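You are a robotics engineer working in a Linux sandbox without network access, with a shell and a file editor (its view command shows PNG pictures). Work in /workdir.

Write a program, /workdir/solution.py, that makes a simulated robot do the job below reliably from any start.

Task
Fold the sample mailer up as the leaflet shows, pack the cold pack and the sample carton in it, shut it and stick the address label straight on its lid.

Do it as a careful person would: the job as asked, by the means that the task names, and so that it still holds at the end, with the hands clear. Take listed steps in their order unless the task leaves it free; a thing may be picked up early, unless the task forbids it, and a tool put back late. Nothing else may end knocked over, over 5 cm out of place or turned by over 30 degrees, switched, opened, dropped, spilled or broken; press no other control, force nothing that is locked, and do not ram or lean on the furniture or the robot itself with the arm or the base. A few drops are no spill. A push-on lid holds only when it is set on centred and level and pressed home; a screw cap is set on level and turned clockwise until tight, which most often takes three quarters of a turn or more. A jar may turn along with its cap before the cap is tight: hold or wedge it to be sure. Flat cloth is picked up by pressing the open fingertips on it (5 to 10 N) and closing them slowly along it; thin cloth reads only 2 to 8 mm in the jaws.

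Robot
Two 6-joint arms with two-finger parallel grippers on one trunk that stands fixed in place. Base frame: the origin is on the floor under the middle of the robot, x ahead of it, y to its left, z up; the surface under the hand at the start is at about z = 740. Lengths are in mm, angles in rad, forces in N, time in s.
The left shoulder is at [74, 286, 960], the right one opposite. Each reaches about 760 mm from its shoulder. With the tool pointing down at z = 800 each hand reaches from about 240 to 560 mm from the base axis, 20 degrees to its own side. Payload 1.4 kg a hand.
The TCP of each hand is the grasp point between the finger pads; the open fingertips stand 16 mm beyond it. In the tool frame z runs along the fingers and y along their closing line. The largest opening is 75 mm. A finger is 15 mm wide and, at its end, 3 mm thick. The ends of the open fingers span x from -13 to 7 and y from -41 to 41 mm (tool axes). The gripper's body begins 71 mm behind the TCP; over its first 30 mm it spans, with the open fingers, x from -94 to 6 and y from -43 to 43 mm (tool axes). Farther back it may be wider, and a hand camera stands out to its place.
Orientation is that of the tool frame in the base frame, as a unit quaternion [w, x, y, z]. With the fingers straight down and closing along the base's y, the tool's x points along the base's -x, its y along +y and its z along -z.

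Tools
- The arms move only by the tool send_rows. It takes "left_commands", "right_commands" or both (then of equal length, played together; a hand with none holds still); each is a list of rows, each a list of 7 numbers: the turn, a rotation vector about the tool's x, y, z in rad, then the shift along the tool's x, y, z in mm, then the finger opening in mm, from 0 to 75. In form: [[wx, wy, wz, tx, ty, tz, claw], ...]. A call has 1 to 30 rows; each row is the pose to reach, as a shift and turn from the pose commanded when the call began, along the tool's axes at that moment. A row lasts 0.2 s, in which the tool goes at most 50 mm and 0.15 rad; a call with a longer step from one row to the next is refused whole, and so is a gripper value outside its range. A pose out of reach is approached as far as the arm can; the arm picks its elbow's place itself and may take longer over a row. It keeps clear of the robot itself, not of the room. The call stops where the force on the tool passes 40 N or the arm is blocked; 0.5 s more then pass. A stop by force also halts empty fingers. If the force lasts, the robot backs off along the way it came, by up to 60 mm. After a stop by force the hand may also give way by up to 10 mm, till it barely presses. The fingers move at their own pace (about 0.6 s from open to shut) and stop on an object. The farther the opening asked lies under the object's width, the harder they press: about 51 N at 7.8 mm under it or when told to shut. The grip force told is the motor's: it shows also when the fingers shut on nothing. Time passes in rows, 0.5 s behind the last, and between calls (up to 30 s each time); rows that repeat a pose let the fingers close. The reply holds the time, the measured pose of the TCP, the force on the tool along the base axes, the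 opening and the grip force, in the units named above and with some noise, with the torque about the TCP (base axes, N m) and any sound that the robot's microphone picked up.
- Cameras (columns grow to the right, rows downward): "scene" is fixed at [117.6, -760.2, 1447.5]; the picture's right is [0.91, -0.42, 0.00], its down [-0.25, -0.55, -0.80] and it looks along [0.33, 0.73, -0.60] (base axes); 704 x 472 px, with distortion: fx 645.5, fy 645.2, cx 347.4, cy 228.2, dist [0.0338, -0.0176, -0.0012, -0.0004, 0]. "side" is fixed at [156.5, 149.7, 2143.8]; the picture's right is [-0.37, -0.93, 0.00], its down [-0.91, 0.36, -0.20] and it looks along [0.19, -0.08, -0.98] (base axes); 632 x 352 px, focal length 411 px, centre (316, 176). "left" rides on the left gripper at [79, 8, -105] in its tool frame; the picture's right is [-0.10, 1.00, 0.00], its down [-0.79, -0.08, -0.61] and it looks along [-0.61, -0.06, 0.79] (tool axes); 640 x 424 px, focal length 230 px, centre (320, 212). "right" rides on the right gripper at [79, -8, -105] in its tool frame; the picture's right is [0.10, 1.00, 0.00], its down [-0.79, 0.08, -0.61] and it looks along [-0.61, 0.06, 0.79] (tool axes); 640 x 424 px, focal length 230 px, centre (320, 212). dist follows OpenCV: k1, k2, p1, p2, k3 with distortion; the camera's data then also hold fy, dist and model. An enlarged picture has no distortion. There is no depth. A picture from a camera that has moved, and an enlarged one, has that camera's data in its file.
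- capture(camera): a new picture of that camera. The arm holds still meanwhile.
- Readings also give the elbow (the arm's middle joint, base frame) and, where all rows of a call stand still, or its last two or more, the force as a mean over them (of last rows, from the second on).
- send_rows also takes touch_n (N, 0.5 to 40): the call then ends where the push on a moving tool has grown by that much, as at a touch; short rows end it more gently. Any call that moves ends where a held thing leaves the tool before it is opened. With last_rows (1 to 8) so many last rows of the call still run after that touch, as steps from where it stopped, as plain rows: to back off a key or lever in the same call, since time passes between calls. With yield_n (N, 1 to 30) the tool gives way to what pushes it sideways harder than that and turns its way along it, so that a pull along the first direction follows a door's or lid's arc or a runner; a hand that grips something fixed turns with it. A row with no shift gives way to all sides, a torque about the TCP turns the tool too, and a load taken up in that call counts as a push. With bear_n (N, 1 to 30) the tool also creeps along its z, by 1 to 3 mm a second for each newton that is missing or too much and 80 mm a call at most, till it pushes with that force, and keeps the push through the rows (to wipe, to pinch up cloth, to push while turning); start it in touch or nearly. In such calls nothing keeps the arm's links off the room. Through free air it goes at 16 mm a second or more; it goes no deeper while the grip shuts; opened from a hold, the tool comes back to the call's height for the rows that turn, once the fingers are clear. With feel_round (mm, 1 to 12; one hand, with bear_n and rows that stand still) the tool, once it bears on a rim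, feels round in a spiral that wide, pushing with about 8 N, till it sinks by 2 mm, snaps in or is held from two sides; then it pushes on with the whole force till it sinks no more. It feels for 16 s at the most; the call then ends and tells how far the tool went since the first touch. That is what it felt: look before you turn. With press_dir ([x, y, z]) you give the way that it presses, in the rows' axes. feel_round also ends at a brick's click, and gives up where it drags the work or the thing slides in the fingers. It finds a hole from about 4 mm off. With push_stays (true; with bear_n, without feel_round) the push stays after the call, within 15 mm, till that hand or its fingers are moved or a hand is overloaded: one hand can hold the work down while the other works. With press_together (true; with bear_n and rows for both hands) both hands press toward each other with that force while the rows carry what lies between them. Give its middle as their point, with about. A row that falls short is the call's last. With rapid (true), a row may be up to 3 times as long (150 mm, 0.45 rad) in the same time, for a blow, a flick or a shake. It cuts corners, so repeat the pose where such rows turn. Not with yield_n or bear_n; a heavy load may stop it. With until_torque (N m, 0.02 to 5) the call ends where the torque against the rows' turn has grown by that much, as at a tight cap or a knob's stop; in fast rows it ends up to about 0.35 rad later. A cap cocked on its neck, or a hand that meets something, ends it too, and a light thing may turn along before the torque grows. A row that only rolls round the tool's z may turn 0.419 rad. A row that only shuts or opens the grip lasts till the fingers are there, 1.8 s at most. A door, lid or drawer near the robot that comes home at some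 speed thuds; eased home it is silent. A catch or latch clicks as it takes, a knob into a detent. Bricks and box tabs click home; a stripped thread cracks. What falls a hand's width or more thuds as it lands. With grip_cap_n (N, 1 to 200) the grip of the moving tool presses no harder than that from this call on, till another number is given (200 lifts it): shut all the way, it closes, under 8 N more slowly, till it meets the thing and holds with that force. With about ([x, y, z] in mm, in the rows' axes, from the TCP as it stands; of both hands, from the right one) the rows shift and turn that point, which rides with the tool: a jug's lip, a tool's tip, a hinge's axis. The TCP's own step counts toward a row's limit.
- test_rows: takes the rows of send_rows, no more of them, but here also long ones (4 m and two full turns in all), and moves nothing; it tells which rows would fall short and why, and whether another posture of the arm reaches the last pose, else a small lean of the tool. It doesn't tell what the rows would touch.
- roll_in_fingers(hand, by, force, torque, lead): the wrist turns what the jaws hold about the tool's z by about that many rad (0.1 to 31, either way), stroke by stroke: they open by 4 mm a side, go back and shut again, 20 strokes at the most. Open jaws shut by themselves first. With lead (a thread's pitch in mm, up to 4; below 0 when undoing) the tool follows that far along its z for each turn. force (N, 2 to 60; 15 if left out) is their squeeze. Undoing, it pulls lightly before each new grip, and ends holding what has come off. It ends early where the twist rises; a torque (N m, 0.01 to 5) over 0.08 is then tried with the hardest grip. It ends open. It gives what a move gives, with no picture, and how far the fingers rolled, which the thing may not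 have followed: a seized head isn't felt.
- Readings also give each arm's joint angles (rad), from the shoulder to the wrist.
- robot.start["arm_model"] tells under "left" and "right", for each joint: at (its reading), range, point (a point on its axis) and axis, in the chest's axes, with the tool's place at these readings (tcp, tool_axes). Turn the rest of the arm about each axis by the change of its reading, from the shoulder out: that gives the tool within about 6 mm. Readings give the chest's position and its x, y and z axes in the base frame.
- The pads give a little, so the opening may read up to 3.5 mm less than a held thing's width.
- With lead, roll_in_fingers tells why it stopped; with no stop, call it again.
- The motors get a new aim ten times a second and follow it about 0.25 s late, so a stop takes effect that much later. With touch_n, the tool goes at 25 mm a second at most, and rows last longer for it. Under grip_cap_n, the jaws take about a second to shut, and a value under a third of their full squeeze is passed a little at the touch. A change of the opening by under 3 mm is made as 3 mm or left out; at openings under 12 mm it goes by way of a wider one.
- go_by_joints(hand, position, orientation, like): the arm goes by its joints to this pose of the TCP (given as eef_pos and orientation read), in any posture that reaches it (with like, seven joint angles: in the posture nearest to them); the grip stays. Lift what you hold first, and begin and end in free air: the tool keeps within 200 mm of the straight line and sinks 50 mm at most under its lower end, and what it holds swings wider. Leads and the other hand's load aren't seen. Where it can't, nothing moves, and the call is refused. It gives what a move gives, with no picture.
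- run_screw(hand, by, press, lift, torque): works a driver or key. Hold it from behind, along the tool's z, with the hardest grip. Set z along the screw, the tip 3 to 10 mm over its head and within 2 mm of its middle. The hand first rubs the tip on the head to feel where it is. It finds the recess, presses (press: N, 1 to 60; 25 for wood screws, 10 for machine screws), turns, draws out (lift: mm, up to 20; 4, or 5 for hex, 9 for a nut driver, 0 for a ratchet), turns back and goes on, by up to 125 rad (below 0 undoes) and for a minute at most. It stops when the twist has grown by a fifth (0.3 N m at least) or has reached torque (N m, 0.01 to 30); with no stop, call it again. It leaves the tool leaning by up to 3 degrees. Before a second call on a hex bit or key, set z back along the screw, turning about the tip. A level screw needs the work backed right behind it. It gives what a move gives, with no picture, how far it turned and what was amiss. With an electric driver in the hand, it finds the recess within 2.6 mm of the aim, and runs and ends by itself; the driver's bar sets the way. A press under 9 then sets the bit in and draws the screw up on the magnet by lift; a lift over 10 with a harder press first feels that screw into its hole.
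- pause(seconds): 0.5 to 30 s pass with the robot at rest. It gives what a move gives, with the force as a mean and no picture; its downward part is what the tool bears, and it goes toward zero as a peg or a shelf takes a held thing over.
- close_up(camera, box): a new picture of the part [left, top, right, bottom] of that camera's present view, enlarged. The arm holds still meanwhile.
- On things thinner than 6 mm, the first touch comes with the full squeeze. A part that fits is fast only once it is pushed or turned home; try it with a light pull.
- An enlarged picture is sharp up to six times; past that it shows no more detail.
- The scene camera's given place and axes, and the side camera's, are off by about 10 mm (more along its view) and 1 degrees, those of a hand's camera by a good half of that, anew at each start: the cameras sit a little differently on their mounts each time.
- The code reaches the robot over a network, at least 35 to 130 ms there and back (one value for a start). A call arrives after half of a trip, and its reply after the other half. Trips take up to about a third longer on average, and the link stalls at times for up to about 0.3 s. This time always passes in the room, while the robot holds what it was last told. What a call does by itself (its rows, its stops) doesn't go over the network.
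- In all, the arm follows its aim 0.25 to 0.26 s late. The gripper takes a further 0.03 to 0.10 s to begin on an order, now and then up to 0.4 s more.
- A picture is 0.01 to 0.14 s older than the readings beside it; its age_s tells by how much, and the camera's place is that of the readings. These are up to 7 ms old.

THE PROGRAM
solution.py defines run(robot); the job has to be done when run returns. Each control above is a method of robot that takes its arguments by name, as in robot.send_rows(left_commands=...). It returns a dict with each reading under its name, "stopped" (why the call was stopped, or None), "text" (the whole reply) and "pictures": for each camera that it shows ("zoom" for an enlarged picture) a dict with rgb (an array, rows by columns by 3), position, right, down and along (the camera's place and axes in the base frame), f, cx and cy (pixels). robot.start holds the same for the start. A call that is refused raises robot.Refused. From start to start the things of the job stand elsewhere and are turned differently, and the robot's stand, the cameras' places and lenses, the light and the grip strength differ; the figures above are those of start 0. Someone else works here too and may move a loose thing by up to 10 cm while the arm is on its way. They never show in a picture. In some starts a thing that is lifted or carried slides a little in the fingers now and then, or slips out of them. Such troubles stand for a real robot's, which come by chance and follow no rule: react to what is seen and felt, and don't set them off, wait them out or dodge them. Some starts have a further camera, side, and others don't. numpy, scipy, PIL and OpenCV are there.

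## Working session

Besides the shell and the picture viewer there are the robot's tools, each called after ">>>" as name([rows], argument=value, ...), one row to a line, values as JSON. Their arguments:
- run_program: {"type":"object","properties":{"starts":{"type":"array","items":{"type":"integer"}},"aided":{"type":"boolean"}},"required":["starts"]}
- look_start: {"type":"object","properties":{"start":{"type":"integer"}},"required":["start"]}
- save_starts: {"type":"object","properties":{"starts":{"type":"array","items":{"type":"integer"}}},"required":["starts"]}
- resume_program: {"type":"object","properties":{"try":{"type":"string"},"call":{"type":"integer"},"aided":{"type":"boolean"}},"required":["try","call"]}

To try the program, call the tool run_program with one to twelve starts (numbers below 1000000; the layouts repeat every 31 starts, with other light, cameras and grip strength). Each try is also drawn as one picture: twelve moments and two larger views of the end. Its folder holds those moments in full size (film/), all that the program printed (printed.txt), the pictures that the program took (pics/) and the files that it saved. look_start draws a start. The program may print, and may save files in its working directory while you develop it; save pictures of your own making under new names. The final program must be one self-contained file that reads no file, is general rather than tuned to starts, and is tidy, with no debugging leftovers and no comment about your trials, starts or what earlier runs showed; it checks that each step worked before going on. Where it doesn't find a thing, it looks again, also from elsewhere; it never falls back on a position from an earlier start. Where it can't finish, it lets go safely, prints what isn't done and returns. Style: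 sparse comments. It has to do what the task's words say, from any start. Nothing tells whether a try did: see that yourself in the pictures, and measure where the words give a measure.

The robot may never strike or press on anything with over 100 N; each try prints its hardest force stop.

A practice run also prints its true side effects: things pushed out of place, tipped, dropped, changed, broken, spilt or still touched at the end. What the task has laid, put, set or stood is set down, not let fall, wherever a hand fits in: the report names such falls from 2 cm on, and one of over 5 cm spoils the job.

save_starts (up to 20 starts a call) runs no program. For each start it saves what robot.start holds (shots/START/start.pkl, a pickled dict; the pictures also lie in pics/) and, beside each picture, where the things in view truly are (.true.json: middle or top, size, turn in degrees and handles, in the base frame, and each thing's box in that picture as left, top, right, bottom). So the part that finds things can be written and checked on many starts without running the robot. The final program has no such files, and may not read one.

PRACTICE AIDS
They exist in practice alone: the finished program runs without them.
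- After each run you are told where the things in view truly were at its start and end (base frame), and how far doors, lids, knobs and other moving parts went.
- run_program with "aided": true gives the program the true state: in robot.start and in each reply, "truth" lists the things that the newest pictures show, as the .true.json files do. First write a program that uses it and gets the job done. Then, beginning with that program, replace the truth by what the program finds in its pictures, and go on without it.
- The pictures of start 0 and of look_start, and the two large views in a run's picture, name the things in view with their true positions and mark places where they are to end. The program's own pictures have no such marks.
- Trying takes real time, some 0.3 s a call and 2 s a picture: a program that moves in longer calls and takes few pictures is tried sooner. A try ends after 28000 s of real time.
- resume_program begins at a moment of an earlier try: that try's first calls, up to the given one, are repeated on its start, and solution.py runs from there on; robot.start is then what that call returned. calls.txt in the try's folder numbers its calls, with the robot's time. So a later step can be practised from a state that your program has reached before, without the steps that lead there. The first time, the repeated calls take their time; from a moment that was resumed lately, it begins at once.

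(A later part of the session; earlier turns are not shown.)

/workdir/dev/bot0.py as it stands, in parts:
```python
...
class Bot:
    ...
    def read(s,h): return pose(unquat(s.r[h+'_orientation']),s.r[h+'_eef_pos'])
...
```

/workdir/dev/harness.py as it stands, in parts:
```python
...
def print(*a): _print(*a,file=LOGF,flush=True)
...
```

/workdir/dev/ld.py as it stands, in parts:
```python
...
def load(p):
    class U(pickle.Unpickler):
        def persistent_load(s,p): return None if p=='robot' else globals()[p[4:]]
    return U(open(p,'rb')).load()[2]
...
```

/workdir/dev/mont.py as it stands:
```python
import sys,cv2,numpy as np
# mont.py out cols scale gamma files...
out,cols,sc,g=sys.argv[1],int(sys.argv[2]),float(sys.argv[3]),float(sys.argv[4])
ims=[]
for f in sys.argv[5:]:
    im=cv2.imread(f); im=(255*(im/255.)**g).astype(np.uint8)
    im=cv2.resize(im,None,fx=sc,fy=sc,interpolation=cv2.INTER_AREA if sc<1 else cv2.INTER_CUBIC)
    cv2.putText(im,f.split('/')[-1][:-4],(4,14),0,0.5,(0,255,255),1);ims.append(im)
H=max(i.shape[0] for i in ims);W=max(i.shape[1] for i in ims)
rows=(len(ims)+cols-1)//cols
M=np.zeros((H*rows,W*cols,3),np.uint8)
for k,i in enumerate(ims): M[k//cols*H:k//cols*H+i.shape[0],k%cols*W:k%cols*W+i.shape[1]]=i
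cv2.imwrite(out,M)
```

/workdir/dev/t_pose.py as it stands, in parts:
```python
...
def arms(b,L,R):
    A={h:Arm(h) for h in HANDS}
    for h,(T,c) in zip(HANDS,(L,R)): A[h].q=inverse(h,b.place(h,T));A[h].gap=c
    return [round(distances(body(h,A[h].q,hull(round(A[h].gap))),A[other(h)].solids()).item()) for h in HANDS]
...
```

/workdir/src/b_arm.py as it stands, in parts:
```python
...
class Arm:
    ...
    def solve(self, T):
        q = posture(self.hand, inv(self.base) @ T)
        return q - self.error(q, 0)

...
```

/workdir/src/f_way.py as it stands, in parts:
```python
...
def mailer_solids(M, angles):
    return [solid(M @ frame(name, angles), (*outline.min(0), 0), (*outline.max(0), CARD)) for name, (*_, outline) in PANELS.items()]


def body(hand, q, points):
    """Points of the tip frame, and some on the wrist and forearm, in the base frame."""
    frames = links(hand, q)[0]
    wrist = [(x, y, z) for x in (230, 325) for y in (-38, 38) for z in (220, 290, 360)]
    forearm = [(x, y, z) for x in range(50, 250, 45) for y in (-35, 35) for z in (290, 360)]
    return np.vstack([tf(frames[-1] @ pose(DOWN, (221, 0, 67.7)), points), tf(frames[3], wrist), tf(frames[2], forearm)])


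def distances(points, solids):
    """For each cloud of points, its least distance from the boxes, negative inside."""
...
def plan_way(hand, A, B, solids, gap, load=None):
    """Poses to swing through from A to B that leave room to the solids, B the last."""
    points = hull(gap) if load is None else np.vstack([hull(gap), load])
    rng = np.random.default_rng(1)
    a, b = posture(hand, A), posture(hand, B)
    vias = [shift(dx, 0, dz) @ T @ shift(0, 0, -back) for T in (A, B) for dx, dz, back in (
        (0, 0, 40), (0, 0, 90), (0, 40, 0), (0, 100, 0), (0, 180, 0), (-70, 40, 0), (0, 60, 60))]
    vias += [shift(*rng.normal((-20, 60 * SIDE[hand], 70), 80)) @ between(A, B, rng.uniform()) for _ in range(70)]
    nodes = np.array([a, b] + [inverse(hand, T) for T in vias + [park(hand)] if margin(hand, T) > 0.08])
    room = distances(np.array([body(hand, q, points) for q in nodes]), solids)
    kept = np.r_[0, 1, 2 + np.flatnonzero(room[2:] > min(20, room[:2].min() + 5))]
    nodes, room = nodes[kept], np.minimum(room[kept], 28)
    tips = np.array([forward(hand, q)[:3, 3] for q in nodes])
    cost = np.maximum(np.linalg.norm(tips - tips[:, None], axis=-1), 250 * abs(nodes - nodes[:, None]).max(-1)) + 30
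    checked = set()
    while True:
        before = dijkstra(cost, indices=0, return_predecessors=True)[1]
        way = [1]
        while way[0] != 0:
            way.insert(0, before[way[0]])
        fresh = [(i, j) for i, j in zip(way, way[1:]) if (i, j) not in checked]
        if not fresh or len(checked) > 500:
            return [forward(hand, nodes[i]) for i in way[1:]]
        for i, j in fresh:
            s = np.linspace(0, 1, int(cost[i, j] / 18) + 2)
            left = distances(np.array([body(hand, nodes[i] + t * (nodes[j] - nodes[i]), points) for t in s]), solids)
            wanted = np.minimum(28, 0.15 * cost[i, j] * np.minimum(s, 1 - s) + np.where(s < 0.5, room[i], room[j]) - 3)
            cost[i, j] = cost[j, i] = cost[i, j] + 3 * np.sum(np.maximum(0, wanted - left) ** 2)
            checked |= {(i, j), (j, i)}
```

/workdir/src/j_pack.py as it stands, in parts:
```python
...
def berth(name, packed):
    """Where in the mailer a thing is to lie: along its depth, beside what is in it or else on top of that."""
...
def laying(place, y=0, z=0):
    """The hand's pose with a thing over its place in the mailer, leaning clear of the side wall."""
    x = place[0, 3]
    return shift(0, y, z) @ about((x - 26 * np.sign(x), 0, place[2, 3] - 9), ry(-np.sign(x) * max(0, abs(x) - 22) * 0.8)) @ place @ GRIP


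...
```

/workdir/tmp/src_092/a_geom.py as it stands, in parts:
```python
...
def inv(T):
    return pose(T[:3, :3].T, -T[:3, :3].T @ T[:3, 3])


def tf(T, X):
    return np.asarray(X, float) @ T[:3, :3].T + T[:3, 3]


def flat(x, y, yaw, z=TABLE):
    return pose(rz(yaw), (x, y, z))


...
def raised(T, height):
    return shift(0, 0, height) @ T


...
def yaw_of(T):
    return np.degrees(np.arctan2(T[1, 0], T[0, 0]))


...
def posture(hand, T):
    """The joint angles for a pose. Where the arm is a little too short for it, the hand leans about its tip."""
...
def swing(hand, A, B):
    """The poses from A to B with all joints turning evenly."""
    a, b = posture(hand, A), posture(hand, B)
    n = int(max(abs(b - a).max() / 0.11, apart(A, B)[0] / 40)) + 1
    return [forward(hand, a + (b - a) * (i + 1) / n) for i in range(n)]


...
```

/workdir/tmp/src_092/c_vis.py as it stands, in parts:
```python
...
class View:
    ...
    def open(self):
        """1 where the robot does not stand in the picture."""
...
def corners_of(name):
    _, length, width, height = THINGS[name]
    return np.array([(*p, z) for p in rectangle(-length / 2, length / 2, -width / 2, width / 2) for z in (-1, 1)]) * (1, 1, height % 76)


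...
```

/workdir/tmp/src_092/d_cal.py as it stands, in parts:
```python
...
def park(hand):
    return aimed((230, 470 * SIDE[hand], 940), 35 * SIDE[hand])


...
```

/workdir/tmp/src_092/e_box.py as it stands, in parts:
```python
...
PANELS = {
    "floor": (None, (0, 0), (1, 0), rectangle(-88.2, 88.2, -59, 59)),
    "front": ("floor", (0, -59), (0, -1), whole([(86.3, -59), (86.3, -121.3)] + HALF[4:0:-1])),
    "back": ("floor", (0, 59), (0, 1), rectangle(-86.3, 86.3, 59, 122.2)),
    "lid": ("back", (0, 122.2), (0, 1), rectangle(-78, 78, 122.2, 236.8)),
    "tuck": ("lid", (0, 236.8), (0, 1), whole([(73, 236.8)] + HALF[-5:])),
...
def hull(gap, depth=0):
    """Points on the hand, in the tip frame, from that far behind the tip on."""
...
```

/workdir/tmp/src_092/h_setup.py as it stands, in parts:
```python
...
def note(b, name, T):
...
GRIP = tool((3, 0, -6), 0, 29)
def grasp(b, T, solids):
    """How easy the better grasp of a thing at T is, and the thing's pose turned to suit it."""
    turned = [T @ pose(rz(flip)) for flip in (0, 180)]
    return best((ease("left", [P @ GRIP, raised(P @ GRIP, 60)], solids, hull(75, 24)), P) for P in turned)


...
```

```bash
cd /workdir; cat dev/harness.py; cat dev/lg.sh; cat dev/build.py; cat dev/ld.py; cat dev/pc.py
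```

```text
# ---- development harness
from scipy.optimize import least_squares
import pickle,base64,zlib,time,sys,io,traceback
np.set_printoptions(precision=1,suppress=True,linewidth=200)
T0=time.time();_print=print;LOGF=open('log.txt','w');NOTES=[]
def print(*a): _print(*a,file=LOGF,flush=True)
def flag(*a): print('!!',*a);NOTES.append('[%d] '%ROBOT.n+' '.join(map(str,a)))
class Counted:
    def __init__(s,robot,n=0): s._r=robot;s.n=n;s.start=robot.start;s.Refused=robot.Refused;s.truth={};s.last={};s.pics=0
    def shot(s,tag):
        s.n+=1;r=s._r.capture(camera='scene');cv2.imwrite(f'{tag}{s.n:03d}.jpg',r['pictures']['scene']['rgb'][:,:,::-1],[1,92])
    def __getattr__(s,k):
        def f(**a):
            s.n+=1;r=getattr(s._r,k)(**a)
            if k in('capture','close_up'):
                s.pics+=1;s.last={t['name'].replace('sample mailer ',''):t for t in r.get('truth') or []};s.truth.update(s.last);RECENT.update(s.last)
            elif k!='pause': RECENT.clear()
            if r.get('stopped'):
                flag('stop in',stack(),str(r['stopped'])[:110]);s.shot('stop')
            x=[l for l in r['text'].split('\n') if not l.startswith(('left_','right_','chest','t:','left joints','right joints','stopped','stops so far','heard: nothing')) and 'f, cx and cy' not in l and l]
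            if x and k in('send_rows','pause','go_by_joints'):
                print('  [%d]'%s.n,stack(1),str(x)[:260],r.get('heard',''))
                if 'reach' in str(x) or 'leant' in str(x): NOTES.append('[%d] %s %s'%(s.n,stack(1),str(x).replace('out of reach, approached as far as the arm can','')[:130]))
            return r
        return f
RECENT={}
def stack(n=2):
    f=sys._getframe();L=[]
    while f:
        if f.f_code.co_name not in('stack','f','follow','do','hold','approach','let_go','carry','travel','lift_off','sweep','repeated','<genexpr>','send','logged','look','fit_mailer','g','sighting','sight_near'): L.append(f.f_code.co_name)
        f=f.f_back
    return '<'.join(L[:n])
class Pk(pickle.Pickler):
    def persistent_id(s,o):
        if isinstance(o,Counted): return 'robot'
        if isinstance(o,type) and o.__name__ in globals() and globals()[o.__name__] is o: return 'cls:'+o.__name__
def checkpoint(name,b):
    with open(f'ck_{name}.pkl','wb') as f: Pk(f).dump((ROBOT.n,name,b))
    print('CK',name,'call',ROBOT.n,'pics',ROBOT.pics,'%.0fs'%(time.time()-T0))
LONG={'front wall':'front','back wall':'back','lid':'lid','tuck flap':'tuck'}
for _h in HANDS: LONG.update({_h+' front ear':_h+' front ear',_h+' back ear':_h+' back ear',_h+' outer wall':_h+' outer',_h+' wall top':_h+' top',_h+' inner wall':_h+' inner',_h+' lid wing':_h+' wing'})
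def short(c): return {'front':'FW','back':'BW','lid':'LID','tuck':'TK'}.get(c) or ''.join(w[0].upper() for w in c.split())
def true_state(t):
    A={LONG[k]:v['now'] for k,v in t.items() if k in LONG};m=t.get('sample mailer')
    if m is None: return None,A
    P=[vec(0,0,0)];Q=[vec(*m['centre'])]
    for k,v in t.items():
        p=LONG.get(k,'')
        if p.endswith('outer'): P.append(vec(PANELS[p][1][0],0,0));Q.append(v['pivot'])
        if p in('front','back'): P.append(vec(0,PANELS[p][1][1],0));Q.append(v['pivot'])
        if p.endswith('inner') and p.replace('inner','outer') in A and p.replace('inner','top') in A: P.append(spot(p,A,PANELS[p][1][0],0));Q.append(v['pivot'])
    P,Q=np.array(P,float),np.array(Q,float)
    x=least_squares(lambda x:np.r_[(tf(flat(*x),P)-Q)[:,:2].ravel(),wrap(x[2]-m['yaw'])],[*m['centre'][:2],m['yaw']]).x
    return flat(*x),A
def fmt(T): return '(%.0f %.0f %.1f)'%(*T[:2,3],yaw_of(T))
def fmt1(T): return '(%.1f %.1f %.1f)'%(*T[:2,3],yaw_of(T))
def angs(A): return ' '.join(f'{short(c)}{A[c]:.0f}' for c in CREASES if c in A and abs(A[c])>1.5)
def wh(b,h,tag=''): print(' ',tag,h,'goal',b.goal(h)[:3,3],'is',b.tip(h)[:3,3],'F',b.axes(h).T@b.rig.reply[h+'_wrist_force'],'gap',b.rig.arms[h].gap)
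def snap(b,tag='',cam='scene',room=60):
    v=b.rig.zoom(cam,np.vstack([mailer_points(b.M,b.angles)+d for d in room*np.vstack([np.eye(3),-np.eye(3)[:2]])]))
    if v: cv2.imwrite(f's{ROBOT.n:03d}_{tag}.jpg',v.rgb[:,:,::-1],[1,92])
    M,A=true_state(RECENT);print('  snap',tag,ROBOT.n,fmt1(inv(b.M)@b.off@M) if M is not None else '',angs(A))
def logged(step,args):
    b=args[0]
    if isinstance(b,Rehearsal): return step(*args)
    name=step.__name__+''.join('_'+a.split()[0] for a in args[1:] if isinstance(a,str))
    if 'hold' not in name: print('>',name,ROBOT.n)
    try: ok=step(*args)
    except Miss as e: flag('miss',name,e);raise
    if not ok: flag('failed',name,'gaps',b.gap('left'),b.gap('right'),angs(b.angles))
    return ok
_fit=fit_mailer
def fit_mailer(views,M0,A0,loose,far=False):
    t=time.time();M,A,share=_fit(views,M0,A0,loose,far);TM,TA=true_state(RECENT);b=BENCH
    if TM is not None: TM=b.off@TM
    if 'keep' in FLAGS:
        V=[dict(v.__dict__,rgb=cv2.imencode('.png',v.rgb)[1]) for v in views];pickle.dump((V,M0,A0,loose,far,TM,TA,stack(),M,A,share),open(f'look{ROBOT.n:03d}.pkl','wb'))
    bad={c:A[c]-TA[c] for c in TA if abs(A[c]-TA[c])>(5 if c in loose or c in('front','back','lid') else 12)};D=inv(TM)@M if TM is not None else np.eye(4)
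    print('  look',ROBOT.n,stack(1),''.join(v.name[:2]+' ' for v in views)+'share %.2f'%share,'moved',fmt1(inv(M0)@M),'err',fmt1(D) if TM is not None else '?','|',angs(TA or A),'| off',' '.join(f'{short(c)}{d:+.0f}' for c,d in bad.items()),'%.1fs'%(time.time()-t))
    if bad or np.linalg.norm(D[:2,3])>3.5 or abs(yaw_of(D))>2 or share<=.52:
        if 'quiet' not in FLAGS: flag('look',stack(1),'%.2f'%share,fmt1(D),' '.join(f'{short(c)}{d:+.0f}' for c,d in bad.items()))
    if 'truth' in FLAGS: return M if TM is None else TM,{**A0,**TA},1
    return M,A,share
_calibrate=calibrate
def calibrate(b,count):
    ok=_calibrate(b,count);M=true_state(RECENT)[0]
    if ok and M is not None: b.off=b.M@inv(M)
    print('calibrated',ok,fmt(b.M),'vs true',fmt1(inv(M)@b.M) if M is not None else '');return ok
_sighting=sighting
def sighting(view,name,near=None):
    T=_sighting(view,name,near);t=ROBOT.last.get(name)
    if view.name in HANDS and stack(1)!='<listcomp>':
        o='  sight %d %s %s '%(ROBOT.n,stack(1),name)+(fmt(T) if T is not None else 'none')
        if t:
            X=BENCH.off@flat(*t['centre'][:2],t['yaw']);o+=' true %s z%.0f tilt %s'%(fmt(X),t['centre'][2],t.get('tilt'))
        print(o)
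    return T
def traced(name,after=None):
    f=globals()[name]
    def g(b,*a):
        if isinstance(b,Rehearsal): return f(b,*a)
        print('>',name,ROBOT.n,*[x for x in a if isinstance(x,(str,int))]);r=f(b,*a)
        if after: print('  ',after(b,*a))
        return r
    globals()[name]=g
traced('push_blank',lambda b:'%s true %s'%(fmt(b.M),ROBOT.last.get('sample mailer',{}).get('centre')))
traced('slide',lambda b,n,m:'%s by %s now %s'%(n,m[:2,3],fmt(b.things[n])))
for _n in('fold_flap','release_flap','peel_label','turn_mailer','seat_tabs','put_down'): traced(_n,lambda b,*a:'gaps %s %s'%(b.gap('left'),b.gap('right')))
def run(robot):
    global ROBOT,BENCH
    ROBOT=Counted(robot);k0=0
    if STATE:
        class U(pickle.Unpickler):
            def persistent_load(s,p): return ROBOT if p=='robot' else globals()[p[4:]]
        ROBOT.n,k0,b=U(io.BytesIO(zlib.decompress(base64.b64decode(STATE)))).load()
    else: b=Bench(ROBOT);b.off=np.eye(4)
    BENCH=b;end='done';b.__dict__.setdefault('fetching',False)
    if STATE and 'under' not in b.room.__dict__: note(b,LABEL,b.things[LABEL])
    for a in b.rig.arms.values(): a.__dict__.setdefault('trim',np.zeros(6))
    try:
        if 'experiment' in globals(): return experiment(b)
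        for k,(name,step) in enumerate(STEPS):
            if k0<=k<int(FLAGS.get('stop',99)):
                print('=====',k,name);step(b)
                for v in b.rig.lenses.values(): v.rgb=None
                if k==0: print('leaflet',fmt(b.room.blocks['leaflet'].place@shift(-150,0,0)),'edge',fmt(b.room.edge))
                if k==1: print('sites',*map(fmt,b.sites))
                checkpoint(k+1,b)
        if 'stop' not in FLAGS: withdraw(b)
    except Exception as e:
        end='ENDED in %d %s: %r'%(k if 'k' in locals() else -1,name if 'k' in locals() else '',e);print(traceback.format_exc())
        if not isinstance(e,Trouble): end+=traceback.format_exc()[-500:]
        else: snap(b,'end')
    finally:
        print(end);_print('\n'.join(NOTES[-12:]));_print(end,'calls',ROBOT.n,'pics',ROBOT.pics,'%.0fs'%(time.time()-T0))
_do=Bench.do
def do(b,hand,legs,*a,**k):
    r=_do(b,hand,legs,*a,**k)
    if not isinstance(b,Rehearsal) and any(x and x in FLAGS.get('trace','').split(',') for x in stack(3).split('<')):
        n=ROBOT.n;v=b.rig.zoom(FLAGS.get('cam','scene'),np.vstack([mailer_points(b.M,b.angles)+d for d in 20*np.vstack([np.eye(3),-np.eye(3)[:2]])]))
        if v: cv2.imwrite(f't{n:03d}.jpg',v.rgb[:,:,::-1],[1,92])
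        M,A=true_state(RECENT);arm=b.rig.arms[hand]
        print('   %d %s'%(n,hand[0]),b.goal(hand)[:3,3].round().astype(int),'lag',(b.goal(hand)-b.tip(hand))[:3,3].round().astype(int),'F',b.axes(hand).T@arm.force,'g%.0f'%arm.gap,fmt(inv(b.M)@b.off@M) if M is not None else '',angs(A))
    return r
Bench.do=do
_follow=Rig.follow
def follow(rig,hand,legs,*a,**k):
    r=_follow(rig,hand,legs,*a,**k);b=BENCH;arm=rig.arms[hand]
    if b.M is not None:
        g=b.goal(hand);t=b.tip(hand);q=arm.command;m=np.minimum(q-LOW,HIGH-q)
        print('   m%d %s %s'%(ROBOT.n,stack(1),hand[0]),g[:3,3].round().astype(int),'lag',(g-t)[:3,3].round().astype(int),'F',(b.axes(hand).T@arm.force).round().astype(int),'g%.0f'%arm.gap,'dq',(1000*(q-arm.q)).round().astype(int),'J%d:%.2f'%(m.argmin()+1,m.min()) if m.min()<.1 else '')
        if 'lab' in FLAGS and 'lay_label' in stack(4) and 'find' not in stack(2) and ROBOT.n>0 and not k.get('free'):
            v=rig.zoom('scene',tf(b.M,[(-100,-80,60),(100,80,100),(100,-80,60),(-100,80,100)]));t=ROBOT.last.get(LABEL)
            if v: cv2.imwrite(f'l{ROBOT.n:03d}.jpg',v.rgb[:,:,::-1],[1,92])
            if t: X=inv(b.M)@b.off@flat(*t['centre'][:2],t['yaw'],t['centre'][2]);print('  label',ROBOT.n,X[:3,3],'%.1f'%yaw_of(X),'tilt',t.get('tilt'))
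    return r
Rig.follow=follow
_settle=Rig.settle
def settle(rig,hand,*a):
    n=ROBOT.n;arm=rig.arms[hand];e=(arm.goal-arm.true())[:3,3];_settle(rig,hand,*a);print('   m%d settle %d'%(ROBOT.n,ROBOT.n-n),e,(arm.goal-arm.true())[:3,3])
Rig.settle=settle
#!/bin/bash
# lg.sh RUN [from-pattern] [m]   (m: with moves)
f=/workdir/runs/$1/log.txt
sed -n "/${2:-=====}/,\$p" $f | grep -v -E '^\s+(File|~|\^)|^    [a-zA-Z~^]|^!! look|^Traceback' | { [ -z "$3" ] && grep -v -E '^   m[0-9]' || cat; } | sed -E 's/ (LFE|LBE|RFE|RBE|LO|RO|LT|LI|RT|RI|FW|BW)(8[7-9]|9[0-3])\b//g; s/  +/ /g; s/\[ /[/g; s/ le ri sc si//; s/ [0-9.]+s$//; s/ \| off$//' | cut -c1-170
import sys,glob,base64,zlib
# build.py                      -> the plain program
# build.py dev [flags] [ck.pkl] [extra.py] -> with the development overlay
s=''.join(open(f).read() for f in sorted(glob.glob('/workdir/src/?_*.py')))
if len(sys.argv)>1:
    a=sys.argv[2:];ck=[x for x in a if x.endswith('.pkl')];ex=[x for x in a if x.endswith('.py')]
    s=s.replace("if step(*args):","if logged(step, args):")
    s=s.replace("agreed = misfit <","print('misfit %.2f sights'%misfit,len(self.sights));agreed = misfit <")
    s+='\nFLAGS=%r\n'%dict((x+'=1').split('=')[:2] for x in a if x not in ck+ex)
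    s+='STATE=%r\n'%(base64.b64encode(zlib.compress(open(ck[0],'rb').read())).decode() if ck else None)
    s+=open('/workdir/dev/harness.py').read()+''.join(open(x).read() for x in ex)
compile(s,'solution.py','exec');open('/workdir/solution.py','w').write(s)
import sys,pickle,glob,time;sys.path.insert(0,'/workdir/dev')
from opt import *
def load(p):
    class U(pickle.Unpickler):
        def persistent_load(s,p): return None if p=='robot' else globals()[p[4:]]
    return U(open(p,'rb')).load()[2]
def residuals(b):
    sv=b.survey
    for view,place,CM,w,ends in sv.sights:
        arm=b.rig.arms.get(view.name)
        cam=arm.base@forward(view.name,view.q+arm.offsets+FLEX*gravity(view.name,view.q)-LASH*view.sense)@arm.mount if arm else b.rig.mounts[view.name]@view.told
        E=inv(cam@CM)@flat(*sv.places[place]);r=np.r_[rotvec(E[:3,:3]),E[:3,3]]
        print(view.name,place,np.degrees(r[:3]),r[3:],'w %.1f'%np.linalg.norm(w@r),None if ends is None else (view.pixels(tf(inv(arm.mount),finger_ends(view.gap)))-ends).ravel())
    print((sv.unknowns/sv.spread))
if __name__=='__main__': residuals(load(sys.argv[1]))
import sys,glob,subprocess
# pc.py run cols scale gamma calls... -> tmp/m.png
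run='/workdir/runs/'+sys.argv[1]
def table(run):
    calls=[int(l.split()[0]) for l in open(run+'/calls.txt') if l.split() and l.split()[-1] in('capture','close_up')]
    pics=[p for p in sorted(glob.glob(run+'/pics/*.png'),key=lambda p:int(p.split('/')[-1].split('_')[0])) if '/000_' not in p]
    return dict(zip(calls[-len(pics):],pics)),len(calls),len(pics)
if __name__=='__main__':
    T,a,b=table(run);F=[T[int(c)] for c in sys.argv[5:]];print(a,b,F)
    subprocess.run(['python','/workdir/dev/mont.py','/workdir/tmp/m.png',*sys.argv[2:5],*F])
```

```bash
cd /workdir; dev/lg.sh 093_start3 '===== 6' m | sed -E 's/ dq.*//' | cut -c1-260 | head -90
```

```text
===== 6 packing
 m582 find r [-515 -289 200] lag [-1 2 -1] F [0 0 0] g60
 m583 find l [-269 142 119] lag [2 -3 3] F [0 0 0] g60
 sight 584 find cold pack (506 401 -19.5) true (506 401 159.9) z749 tilt 0
 m585 pick l [-264 189 43] lag [0 -2 0] F [0 0 0] g75
 m588 settle 3 [-1.6 -0.8 0.4] [1.1 -0.9 0.9]
 sight 589 pick cold pack (499 403 -19.5) true (506 401 159.9) z749 tilt 0
 m590 pick l [-268 183 3] lag [-2 3 2] F [0 0 0] g75
 m593 settle 3 [2.4 2.7 1.6] [0.2 -0.1 -0.5]
 m594 pick l [-268 183 3] lag [2 1 -1] F [0 0 0] g54
 m595 pick l [-268 183 15] lag [-2 4 3] F [0 0 0] g54
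 m596 bring_over l [35 1 95] lag [1 3 3] F [0 0 0] g54
 look 599 lies_still le sc si share 0.24 moved (16.1 4.7 -7.5) err (-115.3 -2.3 6.2) |
 m600 lookout r [-193 -32 190] lag [-5 -3 -2] F [0 0 0] g60
 look 604 bring_over share 0.19 moved (26.1 4.3 -8.5) err (-105.5 -0.3 5.1) |
 look 608 bring_over share 0.71 moved (128.3 -19.9 -13.6) err (-0.4 0.3 0.0) |
 m609 pack r [-439 -170 200] lag [-2 -1 0] F [0 0 0] g60
 m610 pack l [-433 104 15] lag [4 2 4] F [0 0 0] g54
> put_down 610
 m611 put_down l [-433 104 3] lag [3 -1 -1] F [0 0 0] g54
 m612 put_down l [-436 104 54] lag [1 -1 1] F [0 0 0] g75
 gaps 74.9 60.0
> take_front_left 612
 m613 take_front l [-89 -60 100] lag [-3 0 -1] F [0 0 0] g38
 look 616 lies_still le sc si share 0.79 moved (-0.8 -0.7 -0.3) err (-1.4 -0.4 -0.4) |
 m617 take_front l [-42 -58 35] lag [1 -2 -1] F [0 0 0] g38
 m618 take_front l [-42 -60 33] lag [0 -3 -3] F [0 0 -4] g2
 m619 take_front l [-42 -59 33] lag [0 -3 -2] F [0 0 -6] g2
 m620 shove l [-159 -75 40] lag [0 0 1] F [0 0 0] g2
 m620 settle 0 [-0.2 -0.2 1.4] [-0.2 -0.2 1.4]
 m621 shove l [-42 -56 35] lag [0 0 -1] F [0 0 -6] g2
 m622 lookout r [-91 -32 215] lag [-4 0 0] F [0 0 0] g60
 look 626 shove share 0.84 moved (0.0 2.8 -0.4) err (-0.6 -0.5 -0.1) |
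 m627 pull_to_site l [-42 -60 33] lag [0 0 -3] F [0 0 -3] g2
 m628 pull_to_site l [-86 -61 94] lag [-1 -3 -1] F [0 0 0] g38
 m629 lookout l [-101 -7 215] lag [0 -1 -1] F [0 0 0] g60
 look 633 pull_to_site share 0.86 moved (0.9 -0.9 -0.1) err (-0.0 -0.3 0.0) |
 m634 find r [-521 -279 200] lag [-1 1 0] F [0 0 0] g60
 m635 find l [-272 137 119] lag [1 -3 1] F [0 0 0] g60
 sight 636 find cold pack (507 406 -19.0) true (508 405 160.9) z749 tilt 0
 m637 pick l [-272 184 43] lag [-2 -1 -2] F [0 0 0] g75
 m640 settle 3 [-1.3 1.2 -2.4] [1.4 -0.2 1.4]
 sight 641 pick cold pack (501 409 -19.0) true (508 405 160.9) z749 tilt 0
 m642 pick l [-276 179 3] lag [0 -1 -1] F [0 0 0] g75
 m643 settle 1 [-1.3 -0.5 -0.8] [0.7 -0.4 0.4]
 m644 pick l [-276 179 3] lag [0 2 1] F [0 0 0] g54
 m645 pick l [-276 179 15] lag [-2 1 3] F [0 0 0] g54
 m646 bring_over l [35 1 95] lag [3 5 4] F [0 0 0] g54
 look 649 lies_still le sc si share 0.00 moved (29.0 -22.7 16.1) err (1.9 111.5 -29.4) | LID16 | off LID-15
 m650 lookout r [-193 -32 190] lag [-2 -1 0] F [0 0 0] g60
 look 654 bring_over share 0.04 moved (-5.3 -2.6 8.8) err (-7.8 150.1 -36.7) | LID16 | off LID-15
 look 658 bring_over share 0.69 moved (106.8 -101.9 45.5) err (-0.1 0.6 0.0) | LID16 | off LID-10
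 m659 pack r [-164 -420 200] lag [-1 -1 0] F [0 0 0] g60
 m660 pack l [-68 470 15] lag [-2 -5 -3] F [0 0 0] g54
> put_down 660
 m661 put_down l [-68 470 3] lag [-1 -2 -2] F [0 0 0] g54
 m662 put_down l [-68 472 55] lag [0 -1 0] F [0 0 0] g75
 gaps 74.9 60.0
> take_front_right 662
 m664 take_front r [-89 -57 100] lag [1 8 -1] F [0 0 0] g38
 look 667 lies_still ri sc si share 0.79 moved (0.0 -0.4 -0.2) err (-0.1 0.2 -0.2) | LID15 | off RW+15 BW-7
 m668 take_front r [-42 -57 35] lag [0 7 1] F [0 0 0] g38
 m669 take_front r [-42 -59 33] lag [0 1 1] F [0 0 -4] g2
 m670 take_front r [-42 -59 33] lag [2 1 0] F [0 0 -6] g2
 m671 shove l [-334 377 200] lag [-2 0 -2] F [0 0 0] g75
 [672] shove ['the right forearm leant on something, up to 6 N'] 
 m672 shove r [14 74 38] lag [-3 -3 -3] F [0 0 0] g2
 [673] settle ['the right forearm leant on something, up to 6 N'] 
 [675] settle ['the right forearm leant on something, up to 5 N'] 
 m675 settle 3 [1.3 -3.8 -3.4] [1.3 -5.5 -3.1]
 [676] shove ['the right forearm leant on something, up to 5 N'] 
 m676 shove r [-44 -59 33] lag [-8 -1 -5] F [0 0 -6] g2
 m677 lookout l [-101 -7 215] lag [-1 -2 -2] F [0 0 0] g60
 look 681 shove share 0.61 moved (-9.1 0.7 2.2) err (-0.1 -0.2 0.4) | LID19 | off LID-9
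 [682] shove ['the right forearm leant on something, up to 4 N'] 
 m682 shove l [-389 -56 200] lag [0 0 -1] F [0 0 0] g60
 [683] shove ['the right forearm leant on something, up to 5 N'] 
 m683 shove r [-49 -62 42] lag [-2 2 -2] F [0 0 0] g2
 m686 settle 3 [2.4 -1.4 -1.8] [0.6 -1.5 -0.9]
 m687 shove r [-42 -59 37] lag [-3 -1 -2] F [0 0 -6] g2
 m688 lookout l [-101 -7 215] lag [-1 -1 1] F [0 0 0] g60
 look 692 shove share 0.66 moved (-3.7 3.1 -1.0) err (-2.2 -0.2 -0.0) | LID21 | off LID-7
 [693] pull_to_site ['the right forearm leant on something, up to 4 N'] 
 m693 pull_to_site r [-42 -59 33] lag [-8 -3 -4] F [0 0 -3] g2
 m694 pull_to_site r [-86 -58 94] lag [-3 -4 -5] F [0 0 0] g38
 m695 lookout r [-91 -33 215] lag [-1 -2 -1] F [0 0 0] g60
 look 699 pull_to_site share 0.87 moved (-18.0 -2.0 1.2) err (-0.8 -0.5 -0.0) | LID15
 m700 find r [-541 -285 200] lag [-1 2 -1] F [0 0 0] g60
 m701 find l [-251 143 119] lag [1 -3 -1] F [0 0 0] g60
 sight 702 find cold pack (510 409 -19.2) true (511 409 160.9) z749 tilt 0
```

```bash
cd /workdir; cat dev/opt.py; cat > dev/t_way.py <<'E'
import sys;sys.path.insert(0,'/workdir/dev')
from ld import *
b=load(sys.argv[1])
print('M',b.M[:3,3],yaw_of(b.M),{k:round(v) for k,v in b.angles.items()})
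name='cold pack'
note(b,name,flat(506,401,-19.5))
easy,T=grasp(b,b.things[name],b.solids('left',name))
A=raised(T@GRIP,12);del b.room.blocks[name]
place=berth(name,np.zeros((0,3)));B=b.M@laying(place,-4,96-place[2,3])
r=b.rig.arms['right'];r.q=r.solve(park('right'))
load_=tf(inv(GRIP),corners_of(name))
solids=b.solids('left')
way=plan_way('left',A,B,solids,54,load_)
pts=np.vstack([hull(54),load_])
last=A
ms=mailer_solids(b.M,b.angles)
for P in way:
    print('via',(inv(b.M)@P)[:3,3].round(),posture('left',P).round(2))
    for Q in swing('left',last,P):
        X=body('left',posture('left',Q),pts)
        d=[distances(X,[s]) for s in ms];k=np.argmin(d)
        print('   ',(inv(b.M)@Q)[:3,3].round(),'all %.0f'%distances(X,solids),list(PANELS)[k],'%.0f'%d[k])
    last=P
E
python dev/t_way.py runs/093_start3/ck_6.pkl; ls runs/093_start3 | head -30; ls runs/093_start3/film
```

```text
import glob,itertools,numpy as np
exec(''.join(open(f).read() for f in sorted(glob.glob('/workdir/src/?_*.py'))))
np.set_printoptions(precision=1,suppress=True,linewidth=200)
BALL=np.vstack([np.eye(3),-np.eye(3),[(a,b,c) for a in(-1,1) for b in(-1,1) for c in(-1,1)]]);BALL=BALL/np.linalg.norm(BALL,axis=1)[:,None]
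PLACES=((380,0),(405,0),(380,80),(405,80))
def cloud(h,q,claw,depth=45):
    H=hull(claw);pts=links(h,q)[1]
    return np.vstack([tf(forward(h,q),H[H[:,2]<-depth])]+[p+38*BALL for p in(pts[3],pts[4],.7*pts[3]+.3*pts[2])])
def poly_dist(Q,poly):
    A=poly;B=np.roll(poly,-1,0);d=B-A;t=np.clip(((Q[:,None]-A)*d).sum(-1)/(d*d).sum(-1),0,1)
    dist=np.linalg.norm(Q[:,None]-A-t[...,None]*d,axis=-1).min(1)
    cr=((A[:,1]>Q[:,None,1])!=(B[:,1]>Q[:,None,1]))&(Q[:,None,0]<d[:,0]*(Q[:,None,1]-A[:,1])/(d[:,1]+1e-12)+A[:,0])
    return np.where(cr.sum(1)%2,0,dist)
def dense(gap):
    P=[(x,s*(gap/2+t),-d) for d in range(0,88,6) for s in(-1,1) for t in(0,3+.2*d) for x in np.linspace(7,-13-.75*max(0,d-25),2+d//12)]
    P+=[(x,y,z) for x in np.linspace(-94,6,11) for y in np.linspace(-48,48,9) for z in(-87,-102,-117) if z==-87 or abs(y)==48 or x in(-94,6)]
    H=hull(gap);return np.vstack([P,H[H[:,2]<-118],H[-8:]])
def panels(T,angles,gap=0,skip=(),depth=25):
    H=dense(gap);P=tf(T,H[H[:,2]<-depth]);out={}
    for p in PANELS:
        F=frame(p,angles)
        if p in skip or abs(F[2,2]-1)<1e-6: continue
        Q=tf(inv(F),P);out[p]=np.hypot(poly_dist(Q[:,:2],PANELS[p][3]),Q[:,2]-CARD/2).min()
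    return out
def rate(hand,T,force=(0,0,0),states=(),gap=0,others=(),skip=(),places=PLACES,depth=25):
    """T, force in left-hand coordinates; others: poses of the other hand in its left-hand coordinates"""
    W=for_hand(hand,T);F=np.array(force)*(SIDE[hand],1,1);r=dict(joint=9,beam=999,hands=999)
    for x,y in places:
        M=flat(x,y,-90);q=inverse(hand,M@W)
        if q is None: return -9,{}
        c=q+jacobian(hand,q)@(M[:3,:3]@F)/STIFFNESS
        r['joint']=min(r['joint'],margin(hand,M@W),margin(hand,forward(hand,c))+.05)
        if r['joint']<0: return -9,{}
        P=np.vstack([cloud(hand,q,gap),cloud(hand,c,gap)])
        r['beam']=min(r['beam'],np.hypot(np.maximum(P[:,0]-165,0),np.maximum(abs(P[:,2]-835)-25,0)).min())
    for O in others:
        o=other(hand);qo=inverse(o,M@for_hand(o,O))
        if qo is not None: r['hands']=min(r['hands'],np.linalg.norm(cloud(hand,q,gap,20)[::2,None]-cloud(o,qo,0,20)[None,::2],axis=2).min())
    H=dense(gap);r['table']=tf(W,H[H[:,2]<-60])[:,2].min();r['panel']=999
    for a in states:
        d=panels(W,a,gap,skip,depth)
        if d and min(d.values())<r['panel']: r['panel']=min(d.values());r['which']=min(d,key=d.get)
    return min(r['joint']/.25,r['beam']/25,r['hands']/60,(r['table']+2)/14,r['panel']/18),{k:(v if isinstance(v,str) else round(float(v),2 if k=='joint' else 0)) for k,v in r.items()}
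def scan(hand,make,grid,n=5,**k):
    res=[(*rate(hand,make(*g),**k),g) for g in itertools.product(*grid)]
    for s,r,g in sorted(res,key=lambda t:-t[0])[:n]: print('%.2f'%s,g,r)
M [388.1  99.1 740. ] -76.24522126364603 {'front': 90, 'back': 89, 'lid': 1, 'tuck': 0, 'left front ear': 82, 'left back ear': 82, 'left outer': 89, 'left top': 85, 'left inner': 94, 'left wing': 0, 'right front ear': 90, 'right back ear': 84, 'right outer': 89, 'right top': 86, 'right inner': 92, 'right wing': -1}
via [-264.  189.  115.] [-0.3  0.5  1.6  0.6  1.3 -0.6]
    [-264.  192.   48.] all 44 left wing 129
    [-264.  192.   81.] all 75 left wing 130
    [-264.  189.  115.] all 102 left wing 129
via [-46. -82. 146.] [ 0.7 -0.2  2.4  0.5  1.9  0.8]
    [-233.  173.  121.] all 96 left wing 96
    [-205.  155.  126.] all 66 left wing 66
    [-179.  136.  131.] all 38 left wing 38
    [-155.  115.  135.] all 13 left wing 13
    [-134.   93.  139.] all -1 left wing -1
    [-115.   71.  142.] all -1 left wing -1
    [-98.  48. 144.] all -1 left wing -1
    [-84.  25. 146.] all 0 lid 0
    [-73.   2. 147.] all 5 left wing 5
    [-63. -20. 148.] all 28 left wing 28
    [-55. -42. 148.] all 50 lid 50
    [-50. -63. 147.] all 59 lid 72
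    [-46. -82. 146.] all 55 left top 74
via [35.  1. 95.] [0.7 0.3 2.  0.3 1.8 0.9]
    [-29. -66. 141.] all 50 front 70
    [-12. -49. 134.] all 46 lid 61
    [  5. -32. 123.] all 44 lid 44
    [ 20. -16. 110.] all 28 lid 28
    [35.  1. 95.] all 11 lid 11
calls.txt
ck_1.pkl
ck_2.pkl
ck_3.pkl
ck_4.pkl
ck_5.pkl
ck_6.pkl
film
film.png
log.txt
look256.pkl
look263.pkl
look276.pkl
look289.pkl
look304.pkl
look315.pkl
look332.pkl
look337.pkl
look356.pkl
look362.pkl
look370.pkl
look381.pkl
look396.pkl
look410.pkl
look420.pkl
look431.pkl
look446.pkl
look460.pkl
look470.pkl
look480.pkl
00_0s.png
01_50s.png
02_96s.png
03_152s.png
04_213s.png
05_295s.png
06_460s.png
07_660s.png
08_815s.png
09_958s.png
10_1184s.png
11_1352s.png
```

```bash
cd /workdir; cp -r src tmp/src_093; cat > tmp/t1.py <<'E'
import sys;sys.path.insert(0,'/workdir/dev')
import ld
from ld import *
import opt
src=open('/workdir/src/f_way.py').read()
b=load('runs/093_start3/ck_6.pkl')
name='cold pack'
note(b,name,flat(506,401,-19.5))
easy,T=grasp(b,b.things[name],b.solids('left',name))
A=raised(T@GRIP,12);del b.room.blocks[name]
place=berth(name,np.zeros((0,3)));B=b.M@laying(place,-4,96-place[2,3])
r=b.rig.arms['right'];r.q=r.solve(park('right'))
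load_=tf(inv(GRIP),corners_of(name))
solids=b.solids('left')
print(len(solids),len(hull(54)))
exec(src.replace("len(checked) > 500:","len(checked) > 50000:\n            print(len(checked),len(nodes))"))
t=time.time();way=plan_way('left',A,B,solids,54,load_);print(time.time()-t)
pts=np.vstack([hull(54),load_]);last=A
for P in way:
    print((inv(b.M)@P)[:3,3].round(),[round(float(distances(body('left',posture('left',Q),pts),solids))) for Q in swing('left',last,P)]);last=P
E
python tmp/t1.py; nproc; grep -n "def park" -A12 src/*.py; grep -n "def aimed" -A8 src/*.py
```

```text
37 236
686 57
5.481220245361328
[-223.   28.  131.] [34, 43, 54, 70, 71, 65, 62, 55]
[-164.   -3.  140.] [40, 27, 17, 19]
[-13. -74. 135.] [23, 28, 34, 45, 49, 46, 43]
[35.  1. 95.] [39, 45, 31, 11]
2
src/d_cal.py:10:def park(hand):
src/d_cal.py-11-    return aimed((230, 470 * SIDE[hand], 940), 35 * SIDE[hand])
src/d_cal.py-12-
src/d_cal.py-13-
src/d_cal.py-14-ARM_SPREAD = [0.012] * 3 + [0.025] * 3 + [0.008] * 3 + [4] * 3 + [0.005] * 3 + [4] * 3
src/d_cal.py-15-CAMERA_SPREAD = [0.015] * 3 + [15] * 3
src/d_cal.py-16-
src/d_cal.py-17-
src/d_cal.py-18-class Survey:
src/d_cal.py-19-    """Calibrates the arms and all cameras on the flat blank, wherever it has lain."""
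src/d_cal.py-20-
src/d_cal.py-21-    def __init__(self, rig):
src/d_cal.py-22-        self.rig, self.places, self.sights = rig, [], []
src/d_cal.py:5:def aimed(point, yaw=0.0, pitch=0.0, lean=0.0):
src/d_cal.py-6-    """A tip pose: fingers down, leant outward by pitch and leftward by lean, then turned by yaw."""
src/d_cal.py-7-    return pose(rz(yaw) @ ry(-pitch) @ rx(lean) @ DOWN, point)
src/d_cal.py-8-
src/d_cal.py-9-
src/d_cal.py-10-def park(hand):
src/d_cal.py-11-    return aimed((230, 470 * SIDE[hand], 940), 35 * SIDE[hand])
src/d_cal.py-12-
src/d_cal.py-13-
```

```bash
cd /workdir; dev/lg.sh 093_start15 '===== 1' | sed -E 's/ dq.*//' | cut -c1-220 | head -70; echo; dev/lg.sh 093_start9 '===== 1' | sed -E 's/ dq.*//' | cut -c1-220 | head -70
```

```text
===== 1 choosing where to work
sites (365 -10 -93.0) (365 -10 -93.0) (448 60 -80.0) (432 130 -90.0) (432 130 -80.0) (388 180 -90.0) (388 120 -77.0)
CK 2 call 48 pics 23
===== 2 laying the blank out
> place_blank 48
> slide 48 cold pack
 sight 53 find cold pack (562 455 59.9) true (565 455 -119.9) z749 tilt 0
 cold pack by [17.6 53.9] now (562 455 -120.1)
> locate_blank_left 53
> push_blank 55
> locate_blank_left 67
 (365 177 29.4) true [365.0, 177.0, 742.0]
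> push_blank 69
> locate_blank_left 80
 (368 94 4.1) true [368.0, 95.0, 742.0]
> push_blank 82
> locate_blank_left 93
 (332 52 -11.4) true [332.0, 53.0, 742.0]
> push_blank 95
> locate_blank_left 107
 (248 -23 -55.1) true [247.0, -21.0, 742.0]
> push_blank 109
> locate_blank_left 121
 (356 -5 -92.4) true [357.0, -5.0, 742.0]
 sight 125 find cold pack (565 452 59.6) true (565 455 -119.9) z749 tilt 0
 sight 127 find sample carton (316 577 -88.8) true (314 575 92.1) z749 tilt 0
misfit 1.13 sights 24
calibrated True (357 -6 -92.4) vs true (0.9 -0.1 0.2)
CK 3 call 143 pics 40
===== 3 raising the front and back walls
 look 147 lies_still ri sc si share 0.90 moved (-0.6 0.7 0.0) err (-0.5 0.7 -0.0) |
 look 154 raise_walls share 0.79 moved (1.1 0.2 -0.0) err (1.2 0.2 -0.0) |
> take_ear 158
 look 167 take_ear share 0.69 moved (-1.0 0.3 -0.1) err (0.2 0.5 -0.1) | LBE19
> crease_front 172
 look 186 crease_front share 0.86 moved (-0.7 -2.9 -0.8) err (-0.3 -0.4 -0.1) | FW36 LBE31
> lever_back 186
 look 197 lever_back share 0.76 moved (-1.7 -0.2 0.8) err (-0.3 0.4 -0.0) | FW36 BW15 LBE20
> raise_back 197
!! stop in raise_back<raise_walls stopped in row 7 (right hand): the force on the tool passed its limit at 40 N (the readings are from after the
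 look 217 release_back share 0.92 moved (2.1 -8.1 0.2) err (-0.6 -0.4 -0.2) | LBE20
> crease_back 217
> take_front_left 217
 [219] take_front ["left hand out of reach, approached as far as the arm can: row 12 (row 12: the arm would meet the robot's body; short by 15.0 mm and 0.035 rad)"] 
 [221] take_front ["left hand out of reach, approached as far as the arm can: row 1 (row 1: the arm would meet the robot's body; short by 5.0 mm and 0.035 rad)"] 
<run_path>.Trouble: the left hand was stopped on its way

 snap end 222 (0.6 0.5 0.1) FW36 BW50 LBE20
ENDED in 3 raising the front and back walls: Trouble('the left hand was stopped on its way')

===== 1 choosing where to work
sites (388 20 -90.0) (388 20 -90.0) (410 -10 -90.0) (425 -60 -100.0) (418 -60 -90.0) (418 -60 -90.0) (372 90 -84.0)
CK 2 call 50 pics 23
===== 2 laying the blank out
> place_blank 50
> slide 50 cold pack
 sight 55 find cold pack (625 420 54.1) true (624 422 54.5) z749 tilt 0
 cold pack by [39.4 99.8] now (625 420 -125.9)
> slide 55 cold pack
 sight 60 find cold pack (599 440 56.9) true (596 442 57.5) z749 tilt 0
 cold pack by [-25. 25.2] now (599 440 -123.1)
> locate_blank_left 60
> push_blank 62
> locate_blank_left 75
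 (279 107 -44.3) true [290.0, 105.0, 742.0]
> push_blank 77
> locate_blank_left 90
 (359 29 -88.4) true [370.0, 27.0, 742.0]
> push_blank 92
> locate_blank_left 106
 (357 20 -89.6) true [368.0, 17.0, 742.0]
> push_blank 108
> locate_blank_left 122
 (359 16 -91.2) true [370.0, 14.0, 742.0]
> push_blank 124
> locate_blank_right 137
 (380 33 -89.3) true [390.0, 31.0, 742.0]
 sight 141 find cold pack (599 443 56.7) true (596 442 57.5) z749 tilt 0
 sight 143 find sample carton (466 585 51.3) true (457 586 51.5) z749 tilt 0
misfit 1.37 sights 23
calibrated True (379 32 -89.4) vs true (-1.0 -10.8 0.6)
CK 3 call 159 pics 41
===== 3 raising the front and back walls
 look 164 lies_still share 0.82 moved (-1.2 1.4 0.0) err (-1.0 1.2 -0.2) | | off FW+6
 look 171 raise_walls share 0.74 moved (0.3 0.4 0.0) err (0.4 0.1 -0.2) |
> take_ear 175
 look 184 take_ear share 0.76 moved (-0.1 0.2 -0.0) err (0.3 0.4 -0.2) | LBE5
 look 196 shove share 0.90 moved (1.8 2.4 -0.7) err (1.1 0.5 -0.3) | LBE31
> crease_front 197
 look 211 crease_front share 0.36 moved (6.9 1.5 -1.8) err (4.1 0.8 0.1) | BW3 LID7 LBE45 LO10 LT4 LI2 | off LBE-13 LID-7
 look 215 crease_front share 0.34 moved (6.2 2.3 -1.5) err (3.3 1.6 0.4) | BW3 LID7 LBE45 LO10 LT4 LI2 | off LBE-13 LID-7
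 look 220 crease_front share 0.35 moved (7.4 3.6 -1.1) err (3.5 2.8 0.8) | FW26 BW3 LID6 LFE4 LBE45 LO10 LT4 LI2 | off LID-5
<run_path>.Trouble: the mailer does not lie as expected

 snap end 221 (3.5 1.1 -1.7) FW26 BW3 LID6 LFE4 LBE45 LO10 LT4 LI2
ENDED in 3 raising the front and back walls: Trouble('the mailer does not lie as expected')
```

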